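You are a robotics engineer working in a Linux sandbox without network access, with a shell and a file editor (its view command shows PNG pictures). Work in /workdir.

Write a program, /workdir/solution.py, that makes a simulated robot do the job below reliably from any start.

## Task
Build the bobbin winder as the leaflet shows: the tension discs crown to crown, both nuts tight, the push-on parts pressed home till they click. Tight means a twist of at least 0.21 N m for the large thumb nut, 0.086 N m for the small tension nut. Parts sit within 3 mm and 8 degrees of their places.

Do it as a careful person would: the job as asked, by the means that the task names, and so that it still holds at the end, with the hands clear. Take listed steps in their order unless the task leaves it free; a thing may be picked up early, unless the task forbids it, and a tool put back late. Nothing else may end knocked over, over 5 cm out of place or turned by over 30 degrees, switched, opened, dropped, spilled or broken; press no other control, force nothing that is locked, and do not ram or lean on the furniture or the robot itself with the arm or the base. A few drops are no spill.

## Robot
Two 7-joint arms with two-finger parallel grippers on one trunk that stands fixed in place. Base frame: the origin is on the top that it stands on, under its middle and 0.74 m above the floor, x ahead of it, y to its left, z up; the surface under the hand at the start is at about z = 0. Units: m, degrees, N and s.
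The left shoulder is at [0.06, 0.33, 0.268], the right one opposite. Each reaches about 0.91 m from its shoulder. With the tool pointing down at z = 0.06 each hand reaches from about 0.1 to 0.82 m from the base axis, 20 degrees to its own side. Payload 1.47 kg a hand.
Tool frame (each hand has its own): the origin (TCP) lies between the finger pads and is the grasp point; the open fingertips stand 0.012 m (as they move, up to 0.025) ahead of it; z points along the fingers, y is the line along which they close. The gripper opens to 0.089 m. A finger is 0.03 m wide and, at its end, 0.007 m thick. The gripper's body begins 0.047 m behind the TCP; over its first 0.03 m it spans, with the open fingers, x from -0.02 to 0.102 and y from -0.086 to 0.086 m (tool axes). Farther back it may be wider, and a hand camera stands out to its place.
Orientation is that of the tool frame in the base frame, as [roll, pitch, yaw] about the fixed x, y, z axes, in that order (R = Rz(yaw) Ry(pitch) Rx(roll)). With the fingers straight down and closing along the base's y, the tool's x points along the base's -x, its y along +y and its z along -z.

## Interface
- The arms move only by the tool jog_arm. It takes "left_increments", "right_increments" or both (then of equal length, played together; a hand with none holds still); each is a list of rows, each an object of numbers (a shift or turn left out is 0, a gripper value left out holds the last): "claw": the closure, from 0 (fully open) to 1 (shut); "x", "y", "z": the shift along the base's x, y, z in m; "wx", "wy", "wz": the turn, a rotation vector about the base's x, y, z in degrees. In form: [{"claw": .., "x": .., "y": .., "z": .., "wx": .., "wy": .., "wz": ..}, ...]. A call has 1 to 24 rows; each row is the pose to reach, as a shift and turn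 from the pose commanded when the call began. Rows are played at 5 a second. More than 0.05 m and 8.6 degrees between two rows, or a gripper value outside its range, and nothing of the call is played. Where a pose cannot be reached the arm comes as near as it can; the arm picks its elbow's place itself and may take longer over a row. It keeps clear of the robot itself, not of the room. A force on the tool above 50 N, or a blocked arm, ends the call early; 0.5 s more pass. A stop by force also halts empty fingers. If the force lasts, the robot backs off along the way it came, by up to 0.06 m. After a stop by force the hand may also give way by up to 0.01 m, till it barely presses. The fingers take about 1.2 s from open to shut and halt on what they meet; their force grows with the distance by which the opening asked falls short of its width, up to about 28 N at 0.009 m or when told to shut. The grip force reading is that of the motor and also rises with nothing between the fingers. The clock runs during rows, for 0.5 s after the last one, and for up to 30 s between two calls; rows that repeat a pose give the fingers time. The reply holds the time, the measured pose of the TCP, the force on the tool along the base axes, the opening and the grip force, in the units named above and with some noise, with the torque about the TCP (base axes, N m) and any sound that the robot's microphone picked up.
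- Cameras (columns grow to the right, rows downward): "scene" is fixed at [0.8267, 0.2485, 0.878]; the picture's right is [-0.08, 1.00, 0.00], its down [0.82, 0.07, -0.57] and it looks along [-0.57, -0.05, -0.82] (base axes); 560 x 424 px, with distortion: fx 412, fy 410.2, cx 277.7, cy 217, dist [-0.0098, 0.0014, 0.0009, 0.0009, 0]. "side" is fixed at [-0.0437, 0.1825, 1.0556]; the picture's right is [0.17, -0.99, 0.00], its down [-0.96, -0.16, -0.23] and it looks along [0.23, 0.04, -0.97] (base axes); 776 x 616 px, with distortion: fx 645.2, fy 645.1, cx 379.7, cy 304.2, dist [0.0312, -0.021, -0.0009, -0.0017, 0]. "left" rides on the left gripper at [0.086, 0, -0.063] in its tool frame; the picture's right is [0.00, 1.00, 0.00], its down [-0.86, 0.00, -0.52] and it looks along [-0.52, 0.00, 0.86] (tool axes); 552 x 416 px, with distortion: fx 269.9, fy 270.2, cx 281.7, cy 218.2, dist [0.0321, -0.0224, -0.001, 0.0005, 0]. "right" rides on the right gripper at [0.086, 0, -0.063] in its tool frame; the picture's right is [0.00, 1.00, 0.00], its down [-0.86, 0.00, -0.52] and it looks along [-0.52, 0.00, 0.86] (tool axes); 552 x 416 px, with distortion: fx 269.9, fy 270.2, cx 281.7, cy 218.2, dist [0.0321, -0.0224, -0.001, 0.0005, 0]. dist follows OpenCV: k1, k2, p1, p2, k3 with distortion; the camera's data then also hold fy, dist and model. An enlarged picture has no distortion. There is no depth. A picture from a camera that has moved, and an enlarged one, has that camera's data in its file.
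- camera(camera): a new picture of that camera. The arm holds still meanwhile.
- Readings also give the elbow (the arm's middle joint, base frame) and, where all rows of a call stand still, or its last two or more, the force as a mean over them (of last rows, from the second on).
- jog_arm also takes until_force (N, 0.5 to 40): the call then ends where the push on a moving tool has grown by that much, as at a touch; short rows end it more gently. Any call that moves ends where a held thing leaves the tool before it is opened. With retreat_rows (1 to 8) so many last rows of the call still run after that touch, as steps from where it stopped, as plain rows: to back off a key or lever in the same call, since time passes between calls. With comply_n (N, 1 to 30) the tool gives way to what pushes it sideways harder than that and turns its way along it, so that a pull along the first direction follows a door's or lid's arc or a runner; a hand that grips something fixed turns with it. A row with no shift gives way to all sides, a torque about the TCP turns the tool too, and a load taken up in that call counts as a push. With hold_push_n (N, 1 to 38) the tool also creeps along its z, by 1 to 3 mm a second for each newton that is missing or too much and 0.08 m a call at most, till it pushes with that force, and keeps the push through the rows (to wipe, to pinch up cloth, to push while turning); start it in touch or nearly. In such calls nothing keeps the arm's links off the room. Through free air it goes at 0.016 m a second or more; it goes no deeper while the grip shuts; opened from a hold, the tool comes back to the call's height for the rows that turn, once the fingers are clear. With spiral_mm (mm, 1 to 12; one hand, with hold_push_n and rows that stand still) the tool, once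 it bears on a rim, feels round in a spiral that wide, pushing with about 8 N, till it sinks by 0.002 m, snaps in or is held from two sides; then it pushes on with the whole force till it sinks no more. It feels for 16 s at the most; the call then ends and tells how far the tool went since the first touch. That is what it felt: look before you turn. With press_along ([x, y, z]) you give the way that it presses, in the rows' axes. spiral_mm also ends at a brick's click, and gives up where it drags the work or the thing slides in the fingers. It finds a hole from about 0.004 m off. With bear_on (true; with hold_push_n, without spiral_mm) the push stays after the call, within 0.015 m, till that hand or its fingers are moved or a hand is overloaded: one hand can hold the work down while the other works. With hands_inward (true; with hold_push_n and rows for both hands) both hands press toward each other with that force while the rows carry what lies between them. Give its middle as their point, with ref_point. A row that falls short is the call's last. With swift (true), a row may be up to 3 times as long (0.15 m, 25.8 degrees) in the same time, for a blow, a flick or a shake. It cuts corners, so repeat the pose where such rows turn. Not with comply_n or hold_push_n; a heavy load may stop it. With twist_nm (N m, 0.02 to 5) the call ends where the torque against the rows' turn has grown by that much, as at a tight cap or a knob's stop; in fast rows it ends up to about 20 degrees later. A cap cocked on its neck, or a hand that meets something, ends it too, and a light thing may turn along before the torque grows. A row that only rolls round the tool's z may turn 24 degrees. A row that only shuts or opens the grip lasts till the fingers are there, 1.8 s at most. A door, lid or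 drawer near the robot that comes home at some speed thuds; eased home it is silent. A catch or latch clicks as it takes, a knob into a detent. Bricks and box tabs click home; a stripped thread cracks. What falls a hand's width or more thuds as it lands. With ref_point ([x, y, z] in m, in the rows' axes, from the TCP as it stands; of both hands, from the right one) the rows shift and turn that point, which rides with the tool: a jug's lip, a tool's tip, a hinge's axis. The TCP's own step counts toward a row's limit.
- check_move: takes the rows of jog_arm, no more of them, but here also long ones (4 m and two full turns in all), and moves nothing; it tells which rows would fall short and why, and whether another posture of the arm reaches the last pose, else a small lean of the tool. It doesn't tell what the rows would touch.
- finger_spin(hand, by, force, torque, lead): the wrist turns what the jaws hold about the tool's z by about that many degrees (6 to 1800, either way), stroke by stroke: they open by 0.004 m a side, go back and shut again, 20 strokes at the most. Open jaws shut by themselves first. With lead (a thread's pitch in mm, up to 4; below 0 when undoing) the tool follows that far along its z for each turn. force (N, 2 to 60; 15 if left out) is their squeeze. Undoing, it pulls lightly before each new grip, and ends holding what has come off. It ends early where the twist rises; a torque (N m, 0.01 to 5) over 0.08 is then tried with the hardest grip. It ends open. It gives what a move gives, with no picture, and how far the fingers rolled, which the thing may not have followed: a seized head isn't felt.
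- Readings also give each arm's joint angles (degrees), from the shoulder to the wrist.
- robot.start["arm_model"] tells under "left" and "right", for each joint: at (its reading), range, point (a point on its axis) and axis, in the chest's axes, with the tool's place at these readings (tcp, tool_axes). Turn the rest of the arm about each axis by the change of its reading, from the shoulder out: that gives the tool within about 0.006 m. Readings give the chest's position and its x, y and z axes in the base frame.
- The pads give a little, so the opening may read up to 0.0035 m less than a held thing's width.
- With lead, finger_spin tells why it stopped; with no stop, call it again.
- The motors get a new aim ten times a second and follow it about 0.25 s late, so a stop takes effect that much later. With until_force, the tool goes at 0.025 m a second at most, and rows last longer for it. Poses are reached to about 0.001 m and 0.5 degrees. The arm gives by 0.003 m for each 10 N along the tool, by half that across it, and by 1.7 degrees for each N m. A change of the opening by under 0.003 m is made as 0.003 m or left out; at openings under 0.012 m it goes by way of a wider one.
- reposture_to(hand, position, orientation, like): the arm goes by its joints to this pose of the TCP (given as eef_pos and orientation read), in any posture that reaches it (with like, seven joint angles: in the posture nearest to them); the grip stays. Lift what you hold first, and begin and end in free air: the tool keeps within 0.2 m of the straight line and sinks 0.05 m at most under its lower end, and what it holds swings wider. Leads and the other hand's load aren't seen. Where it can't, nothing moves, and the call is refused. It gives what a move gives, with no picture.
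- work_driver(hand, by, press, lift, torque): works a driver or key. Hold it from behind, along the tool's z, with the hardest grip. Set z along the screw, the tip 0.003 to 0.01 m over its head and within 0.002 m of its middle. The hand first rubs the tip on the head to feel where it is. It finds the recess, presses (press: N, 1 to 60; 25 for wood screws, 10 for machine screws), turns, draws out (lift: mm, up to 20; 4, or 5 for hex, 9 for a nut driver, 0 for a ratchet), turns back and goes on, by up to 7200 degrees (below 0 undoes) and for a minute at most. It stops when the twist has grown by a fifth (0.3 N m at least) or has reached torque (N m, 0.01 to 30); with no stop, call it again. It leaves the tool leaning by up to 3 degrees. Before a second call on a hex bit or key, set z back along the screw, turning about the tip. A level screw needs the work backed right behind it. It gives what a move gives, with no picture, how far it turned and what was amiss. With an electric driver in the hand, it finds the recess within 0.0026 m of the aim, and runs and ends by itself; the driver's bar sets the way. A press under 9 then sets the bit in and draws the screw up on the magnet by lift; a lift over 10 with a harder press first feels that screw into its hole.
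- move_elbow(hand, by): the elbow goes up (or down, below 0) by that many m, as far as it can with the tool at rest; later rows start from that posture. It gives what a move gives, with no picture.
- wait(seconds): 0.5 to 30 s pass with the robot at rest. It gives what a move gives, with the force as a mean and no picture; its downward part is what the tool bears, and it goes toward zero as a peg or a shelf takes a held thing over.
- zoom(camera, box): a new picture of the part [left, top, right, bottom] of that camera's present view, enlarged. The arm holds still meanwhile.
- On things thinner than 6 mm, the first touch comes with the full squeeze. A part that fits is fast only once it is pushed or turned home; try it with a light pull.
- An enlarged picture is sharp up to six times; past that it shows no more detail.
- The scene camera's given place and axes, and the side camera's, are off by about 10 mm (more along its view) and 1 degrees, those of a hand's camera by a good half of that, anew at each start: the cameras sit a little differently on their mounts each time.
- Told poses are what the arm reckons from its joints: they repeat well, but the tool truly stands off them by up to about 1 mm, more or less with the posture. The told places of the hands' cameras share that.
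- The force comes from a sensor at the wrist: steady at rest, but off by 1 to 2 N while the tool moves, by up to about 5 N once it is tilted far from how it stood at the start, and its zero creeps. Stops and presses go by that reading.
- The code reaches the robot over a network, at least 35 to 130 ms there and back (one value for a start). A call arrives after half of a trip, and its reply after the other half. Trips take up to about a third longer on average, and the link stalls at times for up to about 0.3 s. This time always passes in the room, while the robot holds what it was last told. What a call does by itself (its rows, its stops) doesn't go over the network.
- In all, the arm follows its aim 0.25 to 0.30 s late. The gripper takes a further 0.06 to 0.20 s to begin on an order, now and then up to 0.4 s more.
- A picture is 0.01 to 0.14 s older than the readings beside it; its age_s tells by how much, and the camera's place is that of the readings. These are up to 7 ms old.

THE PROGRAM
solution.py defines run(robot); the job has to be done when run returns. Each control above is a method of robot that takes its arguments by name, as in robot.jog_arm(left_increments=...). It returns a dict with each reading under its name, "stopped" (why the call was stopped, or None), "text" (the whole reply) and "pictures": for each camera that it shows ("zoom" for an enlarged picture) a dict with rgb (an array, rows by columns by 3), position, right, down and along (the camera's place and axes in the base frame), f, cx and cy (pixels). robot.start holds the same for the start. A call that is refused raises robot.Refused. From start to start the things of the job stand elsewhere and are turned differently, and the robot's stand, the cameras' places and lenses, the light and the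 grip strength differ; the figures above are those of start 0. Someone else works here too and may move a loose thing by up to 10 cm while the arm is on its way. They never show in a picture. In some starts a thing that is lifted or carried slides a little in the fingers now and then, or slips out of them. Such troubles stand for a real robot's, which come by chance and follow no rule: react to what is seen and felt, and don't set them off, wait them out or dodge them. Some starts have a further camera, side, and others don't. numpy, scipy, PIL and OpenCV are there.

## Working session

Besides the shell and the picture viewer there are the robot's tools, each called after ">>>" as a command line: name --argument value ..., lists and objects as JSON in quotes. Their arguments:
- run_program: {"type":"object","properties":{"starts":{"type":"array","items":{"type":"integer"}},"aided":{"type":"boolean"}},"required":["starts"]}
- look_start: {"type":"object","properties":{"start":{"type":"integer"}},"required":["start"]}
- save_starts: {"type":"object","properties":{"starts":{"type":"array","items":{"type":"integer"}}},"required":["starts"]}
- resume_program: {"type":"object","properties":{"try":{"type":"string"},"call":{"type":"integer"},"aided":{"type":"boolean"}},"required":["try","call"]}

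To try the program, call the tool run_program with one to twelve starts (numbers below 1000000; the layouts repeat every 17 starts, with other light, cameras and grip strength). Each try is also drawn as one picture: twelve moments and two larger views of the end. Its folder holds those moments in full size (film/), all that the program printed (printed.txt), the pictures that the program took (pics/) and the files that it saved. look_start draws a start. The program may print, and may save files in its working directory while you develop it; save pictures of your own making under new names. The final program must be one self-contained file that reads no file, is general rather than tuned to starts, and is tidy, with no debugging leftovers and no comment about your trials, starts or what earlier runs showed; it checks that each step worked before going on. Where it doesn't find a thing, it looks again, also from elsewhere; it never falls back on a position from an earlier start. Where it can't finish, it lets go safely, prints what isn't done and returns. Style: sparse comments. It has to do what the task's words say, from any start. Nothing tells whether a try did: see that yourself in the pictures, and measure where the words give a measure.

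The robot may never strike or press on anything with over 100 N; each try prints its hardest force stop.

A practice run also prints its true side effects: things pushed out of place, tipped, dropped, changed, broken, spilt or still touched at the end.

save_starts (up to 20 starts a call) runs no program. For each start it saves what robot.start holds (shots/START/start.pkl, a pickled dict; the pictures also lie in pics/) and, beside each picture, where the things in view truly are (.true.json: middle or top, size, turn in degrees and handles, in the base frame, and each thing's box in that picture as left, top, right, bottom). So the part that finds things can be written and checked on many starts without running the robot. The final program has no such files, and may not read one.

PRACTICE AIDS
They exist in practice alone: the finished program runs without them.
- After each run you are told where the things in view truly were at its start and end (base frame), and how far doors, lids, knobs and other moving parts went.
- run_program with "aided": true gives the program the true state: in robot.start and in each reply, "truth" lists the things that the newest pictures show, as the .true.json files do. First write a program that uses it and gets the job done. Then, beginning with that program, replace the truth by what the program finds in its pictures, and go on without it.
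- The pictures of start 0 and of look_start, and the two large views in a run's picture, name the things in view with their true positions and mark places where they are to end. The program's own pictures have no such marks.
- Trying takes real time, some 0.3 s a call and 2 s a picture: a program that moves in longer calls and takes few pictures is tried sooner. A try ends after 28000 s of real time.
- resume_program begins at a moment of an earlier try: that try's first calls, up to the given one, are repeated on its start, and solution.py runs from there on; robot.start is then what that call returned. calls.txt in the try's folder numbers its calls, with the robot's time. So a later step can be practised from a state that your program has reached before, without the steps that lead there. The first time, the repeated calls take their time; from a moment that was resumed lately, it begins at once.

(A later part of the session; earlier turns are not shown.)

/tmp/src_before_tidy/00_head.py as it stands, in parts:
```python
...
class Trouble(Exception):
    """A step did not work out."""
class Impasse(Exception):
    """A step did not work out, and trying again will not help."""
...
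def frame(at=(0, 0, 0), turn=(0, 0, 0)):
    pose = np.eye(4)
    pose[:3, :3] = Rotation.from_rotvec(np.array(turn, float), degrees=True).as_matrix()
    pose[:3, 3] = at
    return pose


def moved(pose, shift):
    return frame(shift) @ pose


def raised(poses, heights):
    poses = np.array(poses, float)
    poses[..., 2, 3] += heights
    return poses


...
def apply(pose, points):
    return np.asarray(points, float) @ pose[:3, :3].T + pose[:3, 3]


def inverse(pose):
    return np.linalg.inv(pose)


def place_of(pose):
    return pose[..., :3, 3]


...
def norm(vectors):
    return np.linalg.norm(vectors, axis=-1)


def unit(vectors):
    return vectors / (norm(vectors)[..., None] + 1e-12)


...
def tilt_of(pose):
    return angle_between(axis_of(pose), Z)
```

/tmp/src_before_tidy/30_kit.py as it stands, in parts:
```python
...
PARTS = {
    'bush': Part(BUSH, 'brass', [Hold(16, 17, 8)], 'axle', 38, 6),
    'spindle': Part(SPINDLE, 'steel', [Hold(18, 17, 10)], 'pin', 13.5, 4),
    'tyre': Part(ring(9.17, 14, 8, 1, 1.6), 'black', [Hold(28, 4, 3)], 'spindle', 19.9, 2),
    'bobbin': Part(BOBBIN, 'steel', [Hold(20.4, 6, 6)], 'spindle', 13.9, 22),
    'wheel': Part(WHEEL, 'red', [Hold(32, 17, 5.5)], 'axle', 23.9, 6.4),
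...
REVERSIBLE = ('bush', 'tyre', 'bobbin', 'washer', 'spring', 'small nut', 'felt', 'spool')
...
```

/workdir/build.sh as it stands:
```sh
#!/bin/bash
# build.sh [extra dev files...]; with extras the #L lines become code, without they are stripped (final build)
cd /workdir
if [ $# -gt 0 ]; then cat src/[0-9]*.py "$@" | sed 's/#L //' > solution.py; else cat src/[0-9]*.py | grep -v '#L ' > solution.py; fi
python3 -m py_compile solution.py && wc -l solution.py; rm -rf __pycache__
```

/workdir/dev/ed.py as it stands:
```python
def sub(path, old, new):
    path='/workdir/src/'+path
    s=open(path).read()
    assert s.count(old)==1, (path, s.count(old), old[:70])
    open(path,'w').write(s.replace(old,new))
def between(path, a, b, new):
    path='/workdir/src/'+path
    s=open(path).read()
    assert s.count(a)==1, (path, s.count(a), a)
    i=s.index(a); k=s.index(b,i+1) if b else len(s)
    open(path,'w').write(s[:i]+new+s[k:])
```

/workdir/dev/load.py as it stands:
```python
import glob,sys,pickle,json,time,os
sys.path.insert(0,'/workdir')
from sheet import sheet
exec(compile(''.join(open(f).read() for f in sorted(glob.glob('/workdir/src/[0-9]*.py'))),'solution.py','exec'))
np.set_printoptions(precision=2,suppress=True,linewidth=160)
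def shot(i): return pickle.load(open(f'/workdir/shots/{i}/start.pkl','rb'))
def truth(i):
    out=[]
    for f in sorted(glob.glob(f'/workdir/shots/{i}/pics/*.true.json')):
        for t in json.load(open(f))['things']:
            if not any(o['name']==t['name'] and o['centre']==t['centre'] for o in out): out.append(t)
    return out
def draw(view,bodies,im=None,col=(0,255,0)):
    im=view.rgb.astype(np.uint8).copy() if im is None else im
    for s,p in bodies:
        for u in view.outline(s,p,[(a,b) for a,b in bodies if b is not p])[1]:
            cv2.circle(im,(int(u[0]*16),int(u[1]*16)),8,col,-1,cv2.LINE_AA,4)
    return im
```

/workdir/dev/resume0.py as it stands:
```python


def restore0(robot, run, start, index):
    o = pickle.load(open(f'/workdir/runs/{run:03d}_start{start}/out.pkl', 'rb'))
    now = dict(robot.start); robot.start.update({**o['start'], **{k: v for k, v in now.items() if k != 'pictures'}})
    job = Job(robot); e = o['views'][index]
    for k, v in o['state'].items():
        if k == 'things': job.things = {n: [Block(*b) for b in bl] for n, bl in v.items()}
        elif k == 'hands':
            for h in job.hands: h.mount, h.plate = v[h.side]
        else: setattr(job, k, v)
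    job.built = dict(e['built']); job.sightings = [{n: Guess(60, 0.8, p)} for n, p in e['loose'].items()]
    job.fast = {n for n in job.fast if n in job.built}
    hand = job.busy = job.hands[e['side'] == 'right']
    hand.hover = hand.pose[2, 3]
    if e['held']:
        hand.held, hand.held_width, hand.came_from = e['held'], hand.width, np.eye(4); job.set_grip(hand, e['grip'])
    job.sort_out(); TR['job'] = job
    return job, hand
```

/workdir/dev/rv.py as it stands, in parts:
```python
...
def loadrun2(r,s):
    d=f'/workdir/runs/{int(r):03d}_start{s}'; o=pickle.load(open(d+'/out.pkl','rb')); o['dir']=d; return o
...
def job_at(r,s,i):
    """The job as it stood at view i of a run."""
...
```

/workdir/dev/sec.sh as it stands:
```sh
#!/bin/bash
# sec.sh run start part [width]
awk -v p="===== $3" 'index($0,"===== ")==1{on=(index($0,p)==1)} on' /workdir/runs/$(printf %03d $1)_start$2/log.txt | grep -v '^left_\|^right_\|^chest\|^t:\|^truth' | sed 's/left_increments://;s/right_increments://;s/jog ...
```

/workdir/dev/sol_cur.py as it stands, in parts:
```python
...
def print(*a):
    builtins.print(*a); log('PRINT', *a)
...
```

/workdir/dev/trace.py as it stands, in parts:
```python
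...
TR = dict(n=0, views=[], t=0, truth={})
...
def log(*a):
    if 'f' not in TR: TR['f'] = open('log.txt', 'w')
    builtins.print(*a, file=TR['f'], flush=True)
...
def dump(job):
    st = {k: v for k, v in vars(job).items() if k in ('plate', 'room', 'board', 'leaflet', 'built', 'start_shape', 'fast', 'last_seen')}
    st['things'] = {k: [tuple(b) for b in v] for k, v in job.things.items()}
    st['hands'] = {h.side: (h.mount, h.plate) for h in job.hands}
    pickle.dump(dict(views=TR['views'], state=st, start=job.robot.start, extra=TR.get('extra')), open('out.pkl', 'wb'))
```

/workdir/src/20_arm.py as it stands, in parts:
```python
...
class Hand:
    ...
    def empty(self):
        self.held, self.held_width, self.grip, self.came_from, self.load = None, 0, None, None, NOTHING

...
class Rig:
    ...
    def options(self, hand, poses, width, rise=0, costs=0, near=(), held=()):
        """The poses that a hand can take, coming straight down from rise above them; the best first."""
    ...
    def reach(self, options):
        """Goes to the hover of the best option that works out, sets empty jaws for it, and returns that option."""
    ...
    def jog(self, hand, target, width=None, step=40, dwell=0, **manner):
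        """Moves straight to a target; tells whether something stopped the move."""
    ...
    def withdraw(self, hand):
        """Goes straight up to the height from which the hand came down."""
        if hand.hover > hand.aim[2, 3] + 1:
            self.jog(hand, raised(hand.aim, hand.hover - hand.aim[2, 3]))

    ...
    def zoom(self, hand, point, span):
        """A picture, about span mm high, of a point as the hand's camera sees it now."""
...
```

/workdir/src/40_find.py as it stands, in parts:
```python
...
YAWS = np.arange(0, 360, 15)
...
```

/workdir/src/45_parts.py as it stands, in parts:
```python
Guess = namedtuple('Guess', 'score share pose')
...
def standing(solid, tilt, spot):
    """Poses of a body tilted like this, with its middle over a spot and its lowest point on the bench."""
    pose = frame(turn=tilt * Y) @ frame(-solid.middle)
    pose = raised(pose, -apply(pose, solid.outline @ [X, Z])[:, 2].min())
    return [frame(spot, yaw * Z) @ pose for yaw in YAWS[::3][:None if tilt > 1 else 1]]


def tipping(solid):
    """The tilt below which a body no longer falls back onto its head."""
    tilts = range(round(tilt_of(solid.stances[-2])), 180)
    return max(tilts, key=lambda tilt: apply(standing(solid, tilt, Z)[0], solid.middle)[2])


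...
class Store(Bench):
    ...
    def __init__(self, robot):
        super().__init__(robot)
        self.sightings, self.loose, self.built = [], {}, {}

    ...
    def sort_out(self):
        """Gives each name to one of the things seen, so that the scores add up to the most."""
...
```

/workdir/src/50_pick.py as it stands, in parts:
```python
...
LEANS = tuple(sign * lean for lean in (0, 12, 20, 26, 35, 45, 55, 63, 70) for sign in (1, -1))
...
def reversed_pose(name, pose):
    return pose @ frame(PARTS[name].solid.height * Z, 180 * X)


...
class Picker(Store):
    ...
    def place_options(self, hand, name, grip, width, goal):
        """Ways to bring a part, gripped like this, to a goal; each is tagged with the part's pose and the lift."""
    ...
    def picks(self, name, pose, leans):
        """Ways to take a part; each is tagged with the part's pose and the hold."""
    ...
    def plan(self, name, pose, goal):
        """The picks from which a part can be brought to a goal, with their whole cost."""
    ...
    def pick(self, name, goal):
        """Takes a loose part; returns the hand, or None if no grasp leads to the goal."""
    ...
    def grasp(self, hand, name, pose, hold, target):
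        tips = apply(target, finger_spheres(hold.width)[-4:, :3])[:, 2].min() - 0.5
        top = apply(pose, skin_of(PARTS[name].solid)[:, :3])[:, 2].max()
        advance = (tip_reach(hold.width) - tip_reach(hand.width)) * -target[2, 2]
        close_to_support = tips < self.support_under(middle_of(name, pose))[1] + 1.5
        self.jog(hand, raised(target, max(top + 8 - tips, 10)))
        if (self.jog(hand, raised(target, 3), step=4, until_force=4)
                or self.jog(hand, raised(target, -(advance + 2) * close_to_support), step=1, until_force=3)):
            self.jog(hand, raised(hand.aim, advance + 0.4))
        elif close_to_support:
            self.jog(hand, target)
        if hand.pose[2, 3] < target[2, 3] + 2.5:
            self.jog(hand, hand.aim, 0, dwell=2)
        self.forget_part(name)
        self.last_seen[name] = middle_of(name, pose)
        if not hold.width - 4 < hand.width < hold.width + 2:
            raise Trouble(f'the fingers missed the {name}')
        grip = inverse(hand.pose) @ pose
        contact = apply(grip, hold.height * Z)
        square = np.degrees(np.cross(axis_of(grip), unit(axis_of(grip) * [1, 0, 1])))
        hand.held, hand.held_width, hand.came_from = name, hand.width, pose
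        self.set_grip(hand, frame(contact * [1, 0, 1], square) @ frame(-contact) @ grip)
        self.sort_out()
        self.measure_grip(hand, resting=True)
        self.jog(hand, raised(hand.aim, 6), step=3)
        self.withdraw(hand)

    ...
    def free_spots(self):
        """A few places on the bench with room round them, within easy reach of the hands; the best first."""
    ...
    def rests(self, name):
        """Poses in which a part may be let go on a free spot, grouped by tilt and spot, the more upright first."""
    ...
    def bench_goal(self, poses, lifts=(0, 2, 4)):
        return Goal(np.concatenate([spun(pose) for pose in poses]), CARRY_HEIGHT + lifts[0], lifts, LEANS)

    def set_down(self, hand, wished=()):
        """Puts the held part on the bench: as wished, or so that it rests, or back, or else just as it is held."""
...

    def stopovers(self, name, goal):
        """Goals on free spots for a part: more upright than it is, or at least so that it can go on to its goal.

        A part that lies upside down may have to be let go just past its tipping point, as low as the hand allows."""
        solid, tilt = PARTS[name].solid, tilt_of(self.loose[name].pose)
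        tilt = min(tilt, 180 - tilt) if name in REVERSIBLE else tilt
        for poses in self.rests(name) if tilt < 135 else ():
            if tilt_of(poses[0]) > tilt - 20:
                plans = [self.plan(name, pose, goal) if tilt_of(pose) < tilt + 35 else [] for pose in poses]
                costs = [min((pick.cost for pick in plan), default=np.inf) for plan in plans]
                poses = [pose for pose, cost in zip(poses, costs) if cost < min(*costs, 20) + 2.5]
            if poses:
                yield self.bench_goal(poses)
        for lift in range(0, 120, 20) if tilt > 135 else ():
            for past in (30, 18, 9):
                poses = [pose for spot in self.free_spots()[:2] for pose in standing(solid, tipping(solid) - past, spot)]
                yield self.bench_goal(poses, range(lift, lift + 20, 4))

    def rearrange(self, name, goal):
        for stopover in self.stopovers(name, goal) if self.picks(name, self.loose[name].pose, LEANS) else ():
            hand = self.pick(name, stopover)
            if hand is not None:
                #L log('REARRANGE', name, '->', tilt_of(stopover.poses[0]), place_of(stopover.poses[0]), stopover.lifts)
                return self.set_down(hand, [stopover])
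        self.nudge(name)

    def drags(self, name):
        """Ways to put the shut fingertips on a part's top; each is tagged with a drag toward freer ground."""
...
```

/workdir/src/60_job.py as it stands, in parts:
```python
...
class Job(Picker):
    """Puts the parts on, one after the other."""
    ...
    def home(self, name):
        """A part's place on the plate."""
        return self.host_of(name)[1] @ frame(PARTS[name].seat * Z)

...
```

```bash
cd /workdir/dev; cat > /tmp/e.py <<'E'
from ed import *
between('50_pick.py', '    def stopovers(self, name, goal):', '    def rearrange(self, name, goal):', '''    def stopovers(self, name, goal):
        """Goals on free spots for a part: more upright than it is, or at least so that it can go on to its goal."""
        tilt = tilt_of(self.loose[name].pose)
        tilt = min(tilt, 180 - tilt) if name in REVERSIBLE else tilt
        if tilt > 135:
            yield from self.overturns(name)
            return
        for poses in self.rests(name):
            if tilt_of(poses[0]) > tilt - 20:
                plans = [self.plan(name, pose, goal) if tilt_of(pose) < tilt + 35 else [] for pose in poses]
                costs = [min((pick.cost for pick in plan), default=np.inf) for plan in plans]
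                poses = [pose for pose, cost in zip(poses, costs) if cost < min(*costs, 20) + 2.5]
            if poses:
                yield self.bench_goal(poses)

    def overturns(self, name):
        """Goals for a part that lies upside down: just past its tipping point, as low as the hand allows.

        A thin one goes back onto its peg first, where the fingers can take it aslant."""
        solid, spots = PARTS[name].solid, self.free_spots()
        for lift, past in ((0, 30), (0, 18), (20, 30), (20, 18), (0, 9), (20, 9)):
            poses = [pose for spot in spots[:2] for pose in standing(solid, tipping(solid) - past, spot)]
            yield self.bench_goal(poses, range(lift, lift + 20, 4))
        if name in self.origins and norm(place_of(self.origins[name] - self.loose[name].pose)) > 20:
            yield self.bench_goal([reversed_pose(name, self.origins[name])])

''')
sub('50_pick.py', '''        hand.held, hand.held_width, hand.came_from = name, hand.width, pose
''', '''        hand.held, hand.held_width, hand.came_from = name, hand.width, pose
        self.origins.setdefault(name, pose)
''')
sub('45_parts.py', "self.sightings, self.loose, self.built = [], {}, {}", "self.sightings, self.loose, self.built, self.origins = [], {}, {}, {}")
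E
python3 /tmp/e.py 2>&1 | tail -1; PYTHONPATH=. python3 /tmp/e.py; cat > t_tmp.py <<'E'
from rv import *
import sys,time,collections
run,start=35,int(sys.argv[1])
o=loadrun2(run,start)
for name in ('lower disc','upper disc'):
    i=next(i for i,e in enumerate(o['views']) if e['tag']==name and e['fn']=='inspect')
    _,j,h=job_at(run,start,i); j.things['met']=[]
    pose=reversed_pose(name,j.loose[name].pose); print(place_of(pose))
    j.sightings=[g for g in j.sightings if name not in g]+[{name:Guess(50,1,pose)}]; j.sort_out()
    p=j.picks(name,pose,LEANS); print(collections.Counter((q.hand.side,round(180-tilt_of(q.pose))) for q in p))
    for g in j.overturns(name):
        t=time.time(); p=j.plan(name,pose,g)
        if p:
            q=min(p,key=lambda q:q.cost); grip=inverse(q.pose)@q.tag[0]; pl=j.place_options(q.hand,name,grip,q.tag[1].width,g)[0]
            print(round(tilt_of(g.poses[0])),'cost %.1f'%q.cost,'lean %.0f -> %.0f'%(180-tilt_of(q.pose),180-tilt_of(pl.pose)),'lift',pl.tag[1],place_of(grip),time.time()-t,flush=True)
        else: print(round(tilt_of(g.poses[0])),g.lifts,'none',time.time()-t,flush=True)
E
(OMP_NUM_THREADS=1 timeout 550 python3 t_tmp.py 48 > /tmp/a.txt 2>&1 &) ; OMP_NUM_THREADS=1 timeout 550 python3 t_tmp.py 47; cat /tmp/a.txt
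```

```text
ModuleNotFoundError: No module named 'ed'
[180.45 -45.83  24.  ]
Counter({('right', 12): 364, ('left', 12): 358, ('right', 20): 233, ('left', 20): 227, ('left', 26): 222, ('left', 35): 200, ('right', 26): 197, ('right', 0): 195, ('left', 0): 189, ('right', 35): 162, ('left', 45): 145, ('right', 45): 88, ('left', 55): 60, ('right', 55): 50, ('left', 63): 30, ('right', 63): 22, ('left', 70): 16, ('right', 70): 2})
54 range(0, 20, 4) none 33.945080518722534
66 range(0, 20, 4) none 36.028154611587524
54 range(20, 40, 4) none 36.019670486450195
66 cost 23.8 lean 70 -> 44 lift 20.0 [-8.66 -0.   20.88] 33.19404172897339
75 cost 18.1 lean 63 -> 42 lift 16.0 [-8.29  0.   20.79] 31.772027492523193
75 cost 18.1 lean 63 -> 42 lift 20.0 [-8.29  0.   20.79] 35.36542844772339
[ 180.22 -100.7    24.  ]
Counter({('left', 12): 397, ('right', 12): 332, ('left', 20): 266, ('left', 26): 258, ('left', 35): 213, ('right', 0): 207, ('left', 0): 203, ('right', 20): 183, ('right', 26): 176, ('left', 45): 172, ('right', 35): 136, ('right', 45): 96, ('left', 55): 82, ('right', 55): 62, ('left', 63): 27, ('left', 70): 20, ('right', 63): 16, ('right', 70): 9})
66 range(0, 20, 4) none 43.21602988243103
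78 cost 16.8 lean 63 -> 40 lift 12.0 [-6.15  0.   19.7 ] 44.062007665634155
66 cost 25.1 lean 70 -> 45 lift 20.0 [-6.99  0.   20.06] 44.9034264087677
78 cost 18.0 lean 63 -> 40 lift 20.0 [-6.15  0.   19.7 ] 46.66430473327637
87 cost 15.7 lean 63 -> 31 lift 8.0 [-6.15  0.   19.7 ] 45.79097771644592
87 cost 16.6 lean 35 -> 58 lift 20.0 [ 6.1  -0.   18.53] 47.91900110244751
[130.09  17.77  24.  ]
Counter({('left', 12): 140, ('right', 12): 120, ('left', 26): 107, ('left', 20): 104, ('right', 26): 102, ('right', 35): 96, ('left', 0): 93, ('right', 20): 91, ('right', 0): 90, ('left', 35): 90, ('right', 45): 68, ('left', 45): 44, ('left', 55): 38, ('right', 55): 38, ('left', 63): 22, ('right', 63): 21, ('right', 70): 10})
54 range(0, 20, 4) none 34.02648997306824
66 range(0, 20, 4) none 35.482977628707886
54 range(20, 40, 4) none 35.489619970321655
66 cost 28.6 lean 63 -> 51 lift 36.0 [-8.4  -0.   20.79] 32.86540102958679
75 cost 21.5 lean 63 -> 44 lift 16.0 [-8.4  -0.   20.79] 31.08687448501587
75 cost 21.1 lean 63 -> 45 lift 20.0 [-8.4  -0.   20.79] 33.96860599517822
[ 91.19 -21.21  24.  ]
Counter({('left', 12): 33, ('right', 12): 24, ('left', 26): 18, ('left', 35): 18, ('right', 35): 16, ('left', 20): 12, ('right', 26): 12, ('left', 45): 12, ('right', 45): 12, ('right', 55): 12, ('left', 55): 10, ('right', 20): 8})
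66 range(0, 20, 4) none 23.619839191436768
78 cost 27.7 lean 35 -> 67 lift 16.0 [ 6.1  -0.   18.53] 24.565608978271484
66 range(20, 40, 4) none 23.500945329666138
78 cost 26.2 lean 55 -> 50 lift 28.0 [-6.38 -0.   19.32] 25.63383197784424
87 cost 21.0 lean 55 -> 38 lift 8.0 [-6.38 -0.   19.32] 26.610666513442993
87 cost 22.2 lean 26 -> 68 lift 20.0 [ 4.36 -0.   18.28] 28.945067405700684
```

```bash
cd /workdir/dev; cat > x_drop.py <<'E'


# ======== dev: lets parts fall on purpose, to practise the recovery
DROP = dict(rng=None, todo=None, since=0)
CHANCE = {n: 0.3 for n in PARTS}
CHANCE.update({'large nut': 0.7, 'lower disc': 0.7, 'upper disc': 0.7, 'stopper': 0.6, 'knob': 0.5, 'wheel': 0.15, 'guide post': 0.4, 'spool pin': 0.4})
_carry0 = Job.carry
def _carry(self, hand, name):
    if DROP['rng'] is None:
        DROP['rng'] = np.random.default_rng(int(1e3 * abs(self.plate[0, 3])) + 1)
        DROP['todo'] = {n for n in PARTS if DROP['rng'].uniform() < CHANCE[n]}
    rng = DROP['rng']
    if name in DROP['todo']:
        DROP['todo'].discard(name)
        here, there = place_of(hand.pose), place_of(self.plate @ self.home(name))
        share = rng.uniform(0, 0.85) * (rng.uniform() < 0.7)
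        at = here + share * (there - here) * [1, 1, 0]
        turn = rng.uniform(25, 60) * (rng.uniform() < 0.5 and name != 'wheel')
        poses = [moved(frame(turn=yaw * Z) @ moved(hand.aim, -place_of(hand.aim)) @ frame(turn=s * turn * Y), at + dz * Z) for yaw in YAWS for s in (1, -1) for dz in (0, 25, 50)]
        costs = [dz / 10 for yaw in YAWS for s in (1, -1) for dz in (0, 25, 50)]
        self.reach(self.options(hand, poses, hand.width, costs=costs, held=(name,)))
        way = 20 * unit((there - here) * [1, 1, 0]) * (share > 0)
        width = hand.width
        log('DROP', name, place_of(hand.pose @ hand.grip), 'turn %.0f' % turn)
        builtins.print('DROP', name, round(TR['t']))
        self.last_seen[name] = place_of(hand.pose @ hand.grip); hand.empty()
        self.jog(hand, moved(hand.aim, way), width + 7, step=5)
        raise Trouble(f'the {name} was dropped')
    return _carry0(self, hand, name)
Job.carry = _carry
_build0 = Job.build
def _build(self, name):
    DROP['since'], DROP['cpu'] = TR['t'], time.process_time()
    try:
        _build0(self, name)
    except Impasse as e:
        print('GAVE UP', name, e)
        DROP['since'], DROP['cpu'] = TR['t'], time.process_time()
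        if self.busy.held:
            self.withdraw(self.busy); self.set_down(self.busy)
        if name in ('bush', 'spindle', 'wheel', 'spool pin'): raise
Job.build = _build
_fetch0 = Job.pick
def _pick(self, name, goal):
    if TR['t'] - DROP['since'] > 1100 or time.process_time() - DROP.get('cpu', 1e9) > 1500: raise Impasse('time cap')
    return _fetch0(self, name, goal)
Job.pick = _pick
E
cd ..; ./build.sh dev/trace.py dev/x_drop.py
```

```text
2344 solution.py
```

>>> run_program --starts '[47,48]' --aided true

```text
start 47: the program ran to its end; ended at 4119 s after 3486 calls; force stops 0; side effects: none; picture: runs/039_start47/film.png
truly, at the start (base frame, m): axle bush middle [0.358, 0.186, 0.012], turned -108.0 degrees; drive wheel middle [0.304, 0.4, 0.013], turned 160.0 degrees; flat washer middle [0.18, 0.01, 0.021], turned -90.0 degrees; bobbin spindle middle [0.339, 0.242, 0.018], turned 180.0 degrees; steel bobbin middle [0.303, 0.541, 0.006], turned 52.0 degrees; tension disc middle [0.18, -0.045, 0.022], turned -90.0 degrees; tension disc middle [0.18, -0.1, 0.022], turned -90.0 degrees; tension spring middle [0.275, -0.063, 0.019], turned -84.0 degrees; felt pad middle [0.235, 0.01, 0.022], turned -90.0 degrees; mint thread spool middle [0.324, 0.072, 0.028], turned -125.0 degrees; large thumb nut middle [0.108, 0.103, 0.008], turned -20.0 degrees; rubber tyre middle [0.235, -0.1, 0.024], turned -90.0 degrees; small tension nut middle [0.111, 0.186, 0.006], turned 59.0 degrees; guide post middle [0.38, 0.121, 0.007], turned -14.0 degrees; spool pin middle [0.29, 0.01, 0.047], turned -90.0 degrees; spool stopper middle [0.29, -0.1, 0.027], turned -90.0 degrees
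truly, at the end (base frame, m): axle bush middle [0.215, 0.27, 0.03], turned -129.0 degrees; drive wheel middle [0.216, 0.269, 0.031], turned -89.0 degrees; flat washer middle [0.215, 0.27, 0.043], turned -116.0 degrees; bobbin spindle middle [0.215, 0.201, 0.034], turned 131.0 degrees; steel bobbin middle [0.215, 0.201, 0.044], turned -26.0 degrees; tension disc middle [0.183, 0.148, 0.026], turned -121.0 degrees; tension disc middle [0.332, -0.169, 0.002], turned 8.0 degrees; tension spring middle [0.287, -0.144, 0.007], turned 118.0 degrees; felt pad middle [0.226, 0.096, 0.022], turned -146.0 degrees; mint thread spool middle [0.225, 0.097, 0.052], turned -126.0 degrees; large thumb nut middle [0.215, 0.27, 0.052], turned -58.0 degrees; crank knob middle [0.217, 0.227, 0.044], turned -61.0 degrees; rubber tyre middle [0.215, 0.201, 0.022], turned -178.0 degrees; small tension nut middle [0.183, 0.148, 0.052], turned 14.0 degrees; guide post middle [0.25, 0.148, 0.025], turned -176.0 degrees; spool pin middle [0.225, 0.096, 0.047], turned 136.0 degrees
DROP bush 160
MISHAP 161.0 the bush was dropped
DROP tyre 268
MISHAP 268.6 the tyre was dropped
MISHAP 479.3 the fingers missed the wheel
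DROP wheel 553
MISHAP 554.3 the wheel was dropped
DROP lower disc 1068
MISHAP 1068.9 the lower disc was dropped
DROP upper disc 1141
MISHAP 1142.6 the upper disc was dropped
MISHAP 1211.6 the fingers missed the upper disc
MISHAP 1269.6 the fingers missed the upper disc
MISHAP 1329.9 the fingers missed the upper disc
MISHAP 1390.8 the fingers missed the upper disc
MISHAP 1448.2 the fingers missed the upper disc
MISHAP 1506.4 the fingers missed the upper disc
MISHAP 1563.8 the fingers missed the upper disc
MISHAP 1621.9 the fingers missed the upper disc
MISHAP 1679.2 the fingers missed the upper disc
MISHAP 1736.2 the fingers missed the upper disc
MISHAP 1793.5 the fingers missed the upper disc
MISHAP 1850.5 the fingers missed the upper disc
MISHAP 1909.8 the fingers missed the upper disc
MISHAP 1967.0 the fingers missed the upper disc
MISHAP 2024.5 the fingers missed the upper disc
GAVE UP upper disc the fingers missed the upper disc
DROP spring 2051
MISHAP 2052.0 the spring was dropped
MISHAP 2074.2 the spring is not where it was
MISHAP 2255.3 the spring is not where it was
MISHAP 2379.4 the spring is not where it was
MISHAP 2531.8 the spring is not where it was
MISHAP 2670.5 the spring is not where it was
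MISHAP 2834.2 the spring is not where it was
MISHAP 2978.3 the spring is not where it was
GAVE UP spring time cap
DROP spool pin 3491
MISHAP 3492.6 the spool pin was dropped
MISHAP 3527.5 the spool pin is not where it was
MISHAP 3855.2 the felt is not where it was
DROP felt 3944
MISHAP 3945.6 the felt was dropped
DROP stopper 4052
MISHAP 4053.6 the stopper was dropped
The bobbin winder is built.
t 4119.1 cpu 1369

start 48: the program ran to its end; ended at 2204 s after 1480 calls; force stops 0; side effects: none; picture: runs/039_start48/film.png
truly, at the start (base frame, m): axle bush middle [0.542, 0.489, 0.012], turned 58.0 degrees; drive wheel middle [0.722, 0.265, 0.013], turned -159.0 degrees; flat washer middle [0.17, 0.057, 0.021], turned -135.0 degrees; bobbin spindle middle [0.582, 0.349, 0.018], turned -119.0 degrees; steel bobbin middle [0.439, 0.305, 0.006], turned 84.0 degrees; tension disc middle [0.131, 0.018, 0.022], turned -135.0 degrees; tension disc middle [0.092, -0.021, 0.022], turned -135.0 degrees; tension spring middle [0.162, -0.008, 0.019], turned -130.0 degrees; felt pad middle [0.209, 0.018, 0.022], turned -135.0 degrees; mint thread spool middle [0.143, -0.194, 0.028], turned 89.0 degrees; large thumb nut middle [0.241, 0.218, 0.008], turned 16.0 degrees; crank knob middle [0.536, 0.278, 0.01], turned -76.0 degrees; rubber tyre middle [0.131, -0.06, 0.024], turned -135.0 degrees; small tension nut middle [0.329, 0.451, 0.006], turned 25.0 degrees; guide post middle [0.323, 0.025, 0.007], turned -134.0 degrees; spool pin middle [0.247, -0.021, 0.047], turned -135.0 degrees
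truly, at the end (base frame, m): axle bush middle [0.378, 0.216, 0.03], turned 118.0 degrees; drive wheel middle [0.378, 0.216, 0.031], turned -134.0 degrees; flat washer middle [0.379, 0.215, 0.043], turned -26.0 degrees; bobbin spindle middle [0.329, 0.166, 0.034], turned -111.0 degrees; steel bobbin middle [0.329, 0.167, 0.044], turned 60.0 degrees; tension disc middle [0.27, 0.152, 0.026], turned -110.0 degrees; tension disc middle [0.27, 0.152, 0.03], turned -128.0 degrees; tension spring middle [0.269, 0.153, 0.039], turned -53.0 degrees; felt pad middle [0.262, 0.084, 0.023], turned -137.0 degrees; mint thread spool middle [0.259, 0.084, 0.053], turned 89.0 degrees; large thumb nut middle [0.378, 0.216, 0.052], turned -104.0 degrees; crank knob middle [0.348, 0.186, 0.046], turned 137.0 degrees; rubber tyre middle [0.329, 0.166, 0.022], turned -133.0 degrees; small tension nut middle [0.269, 0.152, 0.052], turned -119.0 degrees; guide post middle [0.317, 0.105, 0.025], turned -162.0 degrees; spool pin middle [0.259, 0.084, 0.048], turned -125.0 degrees
DROP large nut 449
MISHAP 450.0 the large nut was dropped
DROP spring 898
MISHAP 899.5 the spring was dropped
MISHAP 1215.3 the spring could not be measured
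DROP spool 1632
MISHAP 1633.4 the spool was dropped
DROP stopper 1724
MISHAP 1725.8 the stopper was dropped
MISHAP 1915.4 the stopper is out of reach
MISHAP 2167.2 the stopper would not go on
The bobbin winder is built.
t 2203.4 cpu 611
```

```bash
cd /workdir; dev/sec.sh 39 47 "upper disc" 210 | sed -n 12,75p
```

```text
 [1137.8] wait seconds:0.5 -> [ 180.3 -100.7 44.3] w25.6 F [0.4 0.2 0. ] | 
 view 164 left at [ 180. -101. 23.] 48.0
GRIP upper disc rest [-0.02 -0. -0.01 0.01 -0.21 -0. ] 0.87
 truth-est (tool axes) tension disc [-0.16 0.76 0.01] 180 0
 [1139.2] jog 2r:z=6.00 -> [179.6 -99.8 50. ] w25.6 F [ 0.4 0.3 -0.6] | 
 [1140.2] jog 2r:z=62.00 -> [ 179.8 -100. 112.6] w25.6 F [ 0.1 0.2 -0.6] | 
 [1141.4] reposture_to hand:left like:[74, 5, 0, 131, 0, 43, -75] -> [ 180.1 -100.4 112.7] w25.6 F [ 0.1 0.2 -0.3] dq 0.0 | 
DROP upper disc [ 179.99 -100.47 88.41] turn 0
 [1142.6] jog 1r:claw=0.63 -> [ 180.1 -100.3 112.6] w32.8 F [ 0.1 0.2 -0.2] | 
PRINT MISHAP 1142.6 the upper disc was dropped
 [1143.9] jog 2r:claw=0.54 -> [ 180.1 -100.4 112.6] w40.8 F [ 0.2 0.2 -0.1] | 
 [1145.5] reposture_to hand:left like:[82, -7, 0, 121, 0, 66, -98] -> [ 121. -100.9 252.8] w40.8 F [ 0.5 0.3 -0.6] dq 2.0 | 
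 [1147.3] jog 2r:claw=0.00 -> [ 121.1 -100.9 252.5] w88.8 F [ 0.4 0.2 -0.5] | 
 [1148.5] wait seconds:0.5 -> [ 121.1 -100.9 252.5] w88.8 F [ 0.2 0.2 -0.5] | 
 view 165 left at [ 180. -100. 8.] 300
 view 166 left at [181. 6. 20.] 80
 seen [181. 6. 20.] []
 view 167 left at [ 219. -142. 8.] 80
 seen [ 219. -142. 8.] [('upper disc', 48, np.float64(0.7), 0, [224.2, -153.8, 2.5])]
 view 168 left at [179. -47. 20.] 80
 seen [179. -47. 20.] []
 view 169 left at [ 230. -101. 20.] 80
 seen [ 230. -101. 20.] []
 view 170 left at [231. -47. 20.] 80
 seen [231. -47. 20.] []
 view 171 left at [177. -99. 20.] 80
 seen [177. -99. 20.] []
 view 172 left at [ 154. -121. 20.] 80
 seen [ 154. -121. 20.] []
 view 173 left at [156. 26. 20.] 80
 seen [156. 26. 20.] []
 view 174 left at [140. 19. 8.] 80
 seen [140. 19. 8.] []
 view 175 left at [ 78. -30. 8.] 80
 seen [ 78. -30. 8.] []
 [1154.0] reposture_to hand:left like:[30, -56, 0, 142, 0, 94, -90] -> [233.3 230.4 329.6] w88.8 F [ 0.2 0.5 -0.1] dq 1.0 | 
 [1156.0] reposture_to hand:right like:[47, -35, 0, 172, 0, 43, -43] -> [ 224.2 -154.3 92.9] w37.2 F [0.5 0.4 0.7] dq 0.0 | 
 [1157.3] wait seconds:0.5 -> [ 224.5 -154.1 93.2] w37.2 F [0.5 0.4 0.7] | 
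 view 176 right at [ 224. -154. 3.] 50.6
 seen [ 224. -154. 3.] [('upper disc', 53, np.float64(0.81), 180, [225.4, -154.0, 1.5])]
PICK upper disc right cost 5.2 lean 0 off [ 1.21 -0.22 -2.4 ] [-0. 0. 0.] grip [ 0. 0. 25.85]
 [1162.6] reposture_to hand:right like:[45, -31, 0, 170, 0, 41, -150] -> [ 238.6 -151.1 91.9] w37.2 F [0.4 0. 0.8] dq 2.0 | 
 [1164.5] jog 2r:claw=0.00 -> [ 238.5 -151.1 91.8] w88.8 F [0.4 0. 0.6] | 
 [1165.6] wait seconds:0.5 -> [ 238.5 -151.1 91.8] w88.8 F [0.4 0. 0.8] | 
 view 177 right at [ 225. -154. 1.] 200
 view 178 right at [ 225. -154. 1.] 50.6
 seen [ 225. -154. 1.] [('upper disc', 56, np.float64(0.84), 180, [225.1, -154.3, 1.5])]
 [1197.8] jog 2r:claw=0.58 -> [233.3 229.8 330.1] w37.2 F [ 0.3 0.3 -0.1] | 
 [1200.7] reposture_to hand:right like:[37, -73, -28, 139, -29, 109, -132] -> [ 232.8 -430.4 329.8] w88.8 F [0.5 0.1 0.5] dq 1.0 | 
 [1203.2] reposture_to hand:left like:[71, 18, 0, 118, 0, 45, -12] -> [ 225.2 -153.8 93.2] w37.2 F [ 0. 0.4 -0.2] dq 2.0 | 
 [1204.4] wait seconds:0.5 -> [ 225.2 -153.8 93.5] w37.2 F [ 0.1 0.5 -0.1] | 
 view 179 left at [ 225. -154. 1.] 50.6
 seen [ 225. -154. 1.] [('upper disc', 59, np.float64(0.86), 180, [225.8, -154.0, 1.5])]
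PICK upper disc left cost 13.7 lean 0 off [0.74 0.33 0. ] [-0. -0. 0.] grip [ 0. 0. 21.86]
 [1205.7] jog 2r:x=0.74 y=0.33 z=-56.70 wx=-0.00 wy=-0.00 -> [ 225.8 -154.5 37.1] w37.2 F [ 0.2 0.4 -0.2] | 
 [1207.0] jog 3r:z=-8.30 until_force:4 -> [ 225.6 -153.9 28.8] w37.2 F [ 0.2 0.5 -0.1] | 
 [1208.8] jog 6r:z=-5.70 until_force:3 -> [ 225.7 -154.2 24.4] w37.2 F [0.1 0.4 0.2] stopped in row 6 (left hand): the force on the tool changed by as much as was asked; the c | 
 [1209.7] jog 1r:z=1.10 -> [ 225.7 -154. 25.6] w37.2 F [ 0.1 0.3 -0.1] | 
 [1211.6] jog 3r:claw=1.00 -> [ 225.9 -154.9 28.1] w0.0 F [-0.3 1.2 5.7] | 
PRINT MISHAP 1211.6 the fingers missed the upper disc
 [1213.7] jog 2r:claw=0.58 -> [ 225.8 -154.6 28.1] w36.8 F [ 0.3 0.5 -0.3] | 
 [1214.8] jog 2r:z=68.36 -> [ 225.4 -153.2 94.4] w36.8 F [ 0.2 0.1 -0.4] | 
 [1216.5] reposture_to hand:left like:[74, 17, 0, 91, 0, 72, -31] -> [ 210.8 -210.8 252.7] w36.8 F [ 0.2 0.4 -0.1] dq 3.0 | 
 [1218.5] jog 2r:claw=0.00 -> [ 210.4 -211. 252.6] w88.4 F [ 0.2 0.4 -0.1] | 
```

```bash
cd /workdir; dev/sec.sh 39 47 "spring" 230 | grep -E "seen|view|MISHAP|DROP|PICK|NUDGE|REARR" | head -60
```

```text
 view 369 right at [275. -64. 19.] 37.620000000000005
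 seen [275. -64. 19.] [('spring', 66, np.float64(0.83), 0, [274.8, -63.6, 19.1])]
PICK spring right cost 4.8 lean 0 off [-0.01 0.53 -0. ] [0. 0. 0.] grip [-0. 0. 28.23]
 view 370 right at [275. -63. 19.] 36.2
DROP spring [240.47 13.11 79.79] turn 0
PRINT MISHAP 2052.0 the spring was dropped
 view 371 right at [240. 13. 8.] 300
 view 372 right at [281. 20. 20.] 80
 seen [281. 20. 20.] [('spool pin', 72, np.float64(0.58), 0, [290.2, 9.1, 35.1]), ('spring', 24, np.float64(0.48), 90, [275.0, 16.3, 18.3])]
 view 373 right at [186. -47. 20.] 80
 seen [186. -47. 20.] []
 view 374 right at [186. 8. 20.] 80
 seen [186. 8. 20.] []
 view 375 right at [240. -46. 20.] 80
 seen [240. -46. 20.] []
 view 376 right at [62. 4. 8.] 80
 seen [62. 4. 8.] []
 view 377 right at [ 244. -103. 20.] 80
 seen [ 244. -103. 20.] []
 view 378 right at [209. 146. 20.] 80
 seen [209. 146. 20.] []
 view 379 right at [315. 34. 20.] 80
 seen [315. 34. 20.] []
 view 380 right at [182. -98. 20.] 80
 seen [182. -98. 20.] []
 view 381 right at [168. -15. 20.] 80
 seen [168. -15. 20.] []
 view 382 right at [166. 30. 20.] 80
 seen [166. 30. 20.] []
 view 383 right at [ 85. -27. 8.] 80
 seen [ 85. -27. 8.] []
 view 384 right at [292. -42. 20.] 80
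 seen [292. -42. 20.] []
 view 385 right at [ 48. -29. 8.] 80
 seen [ 48. -29. 8.] []
 view 386 right at [42. 38. 8.] 80
 seen [42. 38. 8.] []
 view 387 right at [240. 13. 8.] 300
 view 388 right at [285. 13. 20.] 80
 seen [285. 13. 20.] [('spring', 35, np.float64(0.62), 90, [273.2, 16.7, 18.3])]
 view 389 right at [180. 9. 20.] 80
 seen [180. 9. 20.] []
 view 390 right at [234. -43. 20.] 80
 seen [234. -43. 20.] []
 view 391 right at [ 324. -171. 8.] 80
 seen [ 324. -171. 8.] [('upper disc', 53, np.float64(0.74), 0, [330.6, -168.3, 2.5])]
 view 392 right at [180. -98. 20.] 80
 seen [180. -98. 20.] []
 view 393 right at [233. -96. 20.] 80
 seen [233. -96. 20.] []
 view 394 right at [178. -45. 20.] 80
 seen [178. -45. 20.] []
 view 395 right at [ 157. -118. 20.] 80
 seen [ 157. -118. 20.] []
 view 396 right at [157. 31. 20.] 80
 seen [157. 31. 20.] []
 view 397 right at [284. -44. 20.] 80
 seen [284. -44. 20.] []
 view 398 right at [273. 17. 18.] 200
 view 399 right at [273. 17. 18.] 37.620000000000005
```

```bash
cd /workdir; dev/sec.sh 39 47 "spring" 230 | grep -E "seen.*spring|MISHAP|DROP|PICK|NUDGE|REARR" -B1 | grep -v '^--' | sed -n 10,60p | sed 's/np.float64//g'; cd dev; cat show.py; python3 - <<'E'
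from rv import *
o=loadrun2(39,47)
for i in (167,176,179,388,399):
    for t in o['views'][i]['truth']:
        if 'disc' in t['name'] or 'spring' in t['name']: print(i,t['name'],t['centre'],t['tilt'])
E
python3 show.py 39 47 4 0.55 167 176 179 372 388 399 387 398
```

```text
 view 388 right at [285. 13. 20.] 80
 seen [285. 13. 20.] [('spring', 35, (0.62), 90, [273.2, 16.7, 18.3])]
 view 399 right at [273. 17. 18.] 37.620000000000005
 seen [273. 17. 18.] [('spool pin', 37, (0.61), 0, [290.1, 9.6, 35.1]), ('spring', 37, (0.63), 90, [272.8, 17.3, 18.3])]
PRINT MISHAP 2074.2 the spring is not where it was
 view 416 right at [278. 22. 20.] 80
 seen [278. 22. 20.] [('spool pin', 115, (0.75), 0, [289.8, 9.3, 35.1]), ('spring', 29, (0.55), 90, [273.3, 15.9, 18.3])]
 view 450 right at [153. 216. 8.] 80
 seen [153. 216. 8.] [('spring', 13, (0.41), 85, [160.0, 202.7, 6.4])]
 view 457 right at [61. 36. 8.] 80
 seen [61. 36. 8.] [('spring', 15, (0.44), 90, [56.2, 31.1, 6.3])]
 view 487 left at [276. 280. 20.] 80
 seen [276. 280. 20.] [('spring', 12, (0.4), 89, [276.6, 287.8, 18.6])]
 view 560 left at [282. 19. 20.] 80
 seen [282. 19. 20.] [('spool pin', 108, (0.73), 0, [290.2, 9.1, 35.1]), ('spring', 35, (0.6), 90, [275.3, 17.3, 18.3])]
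 view 582 left at [277. 20. 20.] 80
 seen [277. 20. 20.] [('spool pin', 100, (0.74), 0, [290.6, 9.7, 35.1]), ('spring', 22, (0.49), 90, [273.6, 17.0, 18.3])]
 seen [277. 288. 19.] []
PRINT MISHAP 2255.3 the spring is not where it was
 view 602 left at [233. 212. 20.] 80
 seen [233. 212. 20.] [('spring', 18, (0.46), 90, [226.6, 207.2, 18.3])]
 view 605 left at [275. 235. 20.] 80
 seen [275. 235. 20.] [('spring', 16, (0.46), 97, [259.8, 241.6, 18.7])]
 view 730 left at [219. 193. 20.] 80
 seen [219. 193. 20.] [('spring', 16, (0.45), 90, [227.8, 196.0, 18.3])]
 seen [227. 207. 18.] []
PRINT MISHAP 2379.4 the spring is not where it was
 view 847 left at [ 61. -34. 8.] 80
 seen [ 61. -34. 8.] [('spring', 20, (0.5), 90, [52.1, -30.7, 6.3])]
 view 904 left at [117. 191. 8.] 80
 seen [117. 191. 8.] [('spring', 24, (0.52), 90, [112.3, 182.8, 6.3])]
 seen [ 52. -31. 6.] []
PRINT MISHAP 2531.8 the spring is not where it was
 view 1000 left at [144. 244. 20.] 80
 seen [144. 244. 20.] [('spring', 19, (0.45), 92, [160.2, 246.6, 6.4])]
 seen [160. 247. 6.] []
PRINT MISHAP 2670.5 the spring is not where it was
 view 1068 left at [161. 241. 20.] 80
 seen [161. 241. 20.] [('spring', 19, (0.48), 90, [159.4, 239.7, 18.3])]
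 view 1070 left at [231. 223. 36.] 80
 seen [231. 223. 36.] [('spring', 27, (0.54), 93, [228.0, 210.7, 34.2])]
 view 1087 left at [272. 301. 20.] 80
 seen [272. 301. 20.] [('spring', 27, (0.55), 90, [271.8, 298.3, 18.3])]
 view 1107 left at [278. 22. 20.] 80
 seen [278. 22. 20.] [('spool pin', 111, (0.75), 0, [290.4, 9.7, 35.1]), ('spring', 40, (0.63), 90, [273.6, 16.6, 18.3])]
 view 1194 left at [211. 221. 36.] 80
 seen [211. 221. 36.] [('spring', 14, (0.42), 87, [206.1, 209.7, 34.2])]
 view 1213 left at [161. 238. 20.] 80
 seen [161. 238. 20.] [('spring', 24, (0.52), 90, [159.5, 244.6, 18.3])]
 seen [272. 298. 18.] [('guide post', 16, (0.64), 90, [302.4, 295.9, 19.0])]
PRINT MISHAP 2834.2 the spring is not where it was
from rv import *
# show.py run start cols scale idx...
o=loadrun2(sys.argv[1],sys.argv[2]); ids=[int(a) for a in sys.argv[5:]]
sheet([np.asarray(o['views'][i]['pic']['rgb']) for i in ids],int(sys.argv[3]),'/workdir/v/a.png',float(sys.argv[4]),[f"{i} {o['views'][i]['tag']} {o['views'][i]['fn']}" for i in ids])
167 tension disc [0.183, 0.148, 0.026] 0
167 tension disc [0.226, -0.154, 0.002] 0
167 tension spring [0.275, -0.063, 0.019] 0
176 tension disc [0.183, 0.148, 0.026] 0
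176 tension disc [0.226, -0.154, 0.002] 0
176 tension spring [0.275, -0.063, 0.019] 0
179 tension disc [0.183, 0.148, 0.026] 0
179 tension disc [0.226, -0.154, 0.002] 0
179 tension spring [0.275, -0.063, 0.019] 0
388 tension disc [0.183, 0.148, 0.026] 0
388 tension disc [0.332, -0.169, 0.002] 0
388 tension spring [0.273, 0.017, 0.018] 90
399 tension disc [0.183, 0.148, 0.026] 0
399 tension disc [0.332, -0.169, 0.002] 0
399 tension spring [0.273, 0.017, 0.018] 90
```

View /workdir/v/a.png

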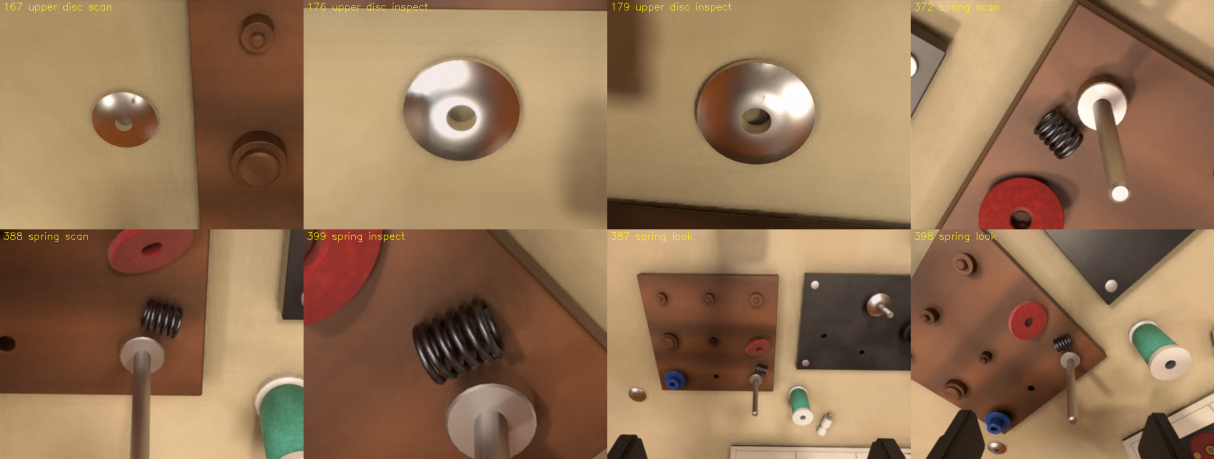

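```bash
cd /workdir; grep -nE " 12(0[3-9]|1[01])\.[0-9]" runs/039_start47/calls.txt | cut -c1-150 | head; cat dev/x_nudge.py
```

```text
753:753 1203.2 s reposture_to
754:754 1203.3 s check_move
755:755 1204.4 s wait
756:756 1204.5 s zoom
757:757 1205.7 s jog_arm
758:758 1207.0 s jog_arm
759:759 1208.8 s jog_arm
760:760 1209.7 s jog_arm
761:761 1211.6 s jog_arm


def run(robot):
    job, hand = restore0(robot, 35, 53, 90)
    try:
        job.build('tyre')
    finally:
        print('done', TR['t'], time.process_time()); dump(job)
```

```bash
cd /workdir; cat > dev/x_pinch.py <<'E'


def run(robot):
    job, hand = restore0(robot, 39, 47, 179)
    hand.aim = hand.pose
    top = raised(hand.aim, 0)
    def centre():
        job.jog(hand, raised(hand.aim, 70 - hand.aim[2, 3]), 37)
        job.zoom(hand, place_of(hand.pose) * [1, 1, 0], 90)
        t = [t for t in TR['last']['truth'] if 'disc' in t['name'] and t['centre'][2] < 0.01][0]
        at = 1000 * np.array(t['centre']); log('disc', at, t['tilt'])
        return at
    def attempt(label, width, after, **manner):
        at = centre()
        pose = moved(top, np.r_[(at - place_of(top))[:2], 0])
        job.jog(hand, raised(pose, 5), width); job.jog(hand, pose)
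        job.jog(hand, raised(pose, -7), step=1, until_force=3)
        touch = hand.pose[2, 3]
        job.jog(hand, raised(hand.aim, after), dwell=1)
        f = hand.force[2]
        job.jog(hand, hand.aim, 0, dwell=2, **manner)
        w, z, f2 = hand.width, hand.pose[2, 3], hand.force[2]
        job.jog(hand, raised(hand.aim, 15), step=3)
        w2 = hand.width
        if w2 > 20:
            job.zoom(hand, apply(hand.pose, 25 * Z), 50)
            job.jog(hand, raised(hand.aim, -14), step=3)
        print(label, 'touch %.1f F %.1f -> w %.1f z %.1f F %.1f; lifted w %.1f' % (touch, f, w, z, f2, w2))
        job.jog(hand, hand.aim, 37, dwell=1)
    try:
        attempt('A none', 37, 0)
        attempt('B -1', 37, -1)
        attempt('C narrow', 30, 0)
        attempt('D narrow -1', 30, -1)
        attempt('E push 4', 32, 0, hold_push_n=4)
        attempt('F -2.5', 32, -2.5)
        attempt('G +0.4', 32, 0.4)
    finally:
        dump(job)
E
./build.sh dev/trace.py dev/resume0.py dev/x_pinch.py
```

```text
2355 solution.py
```

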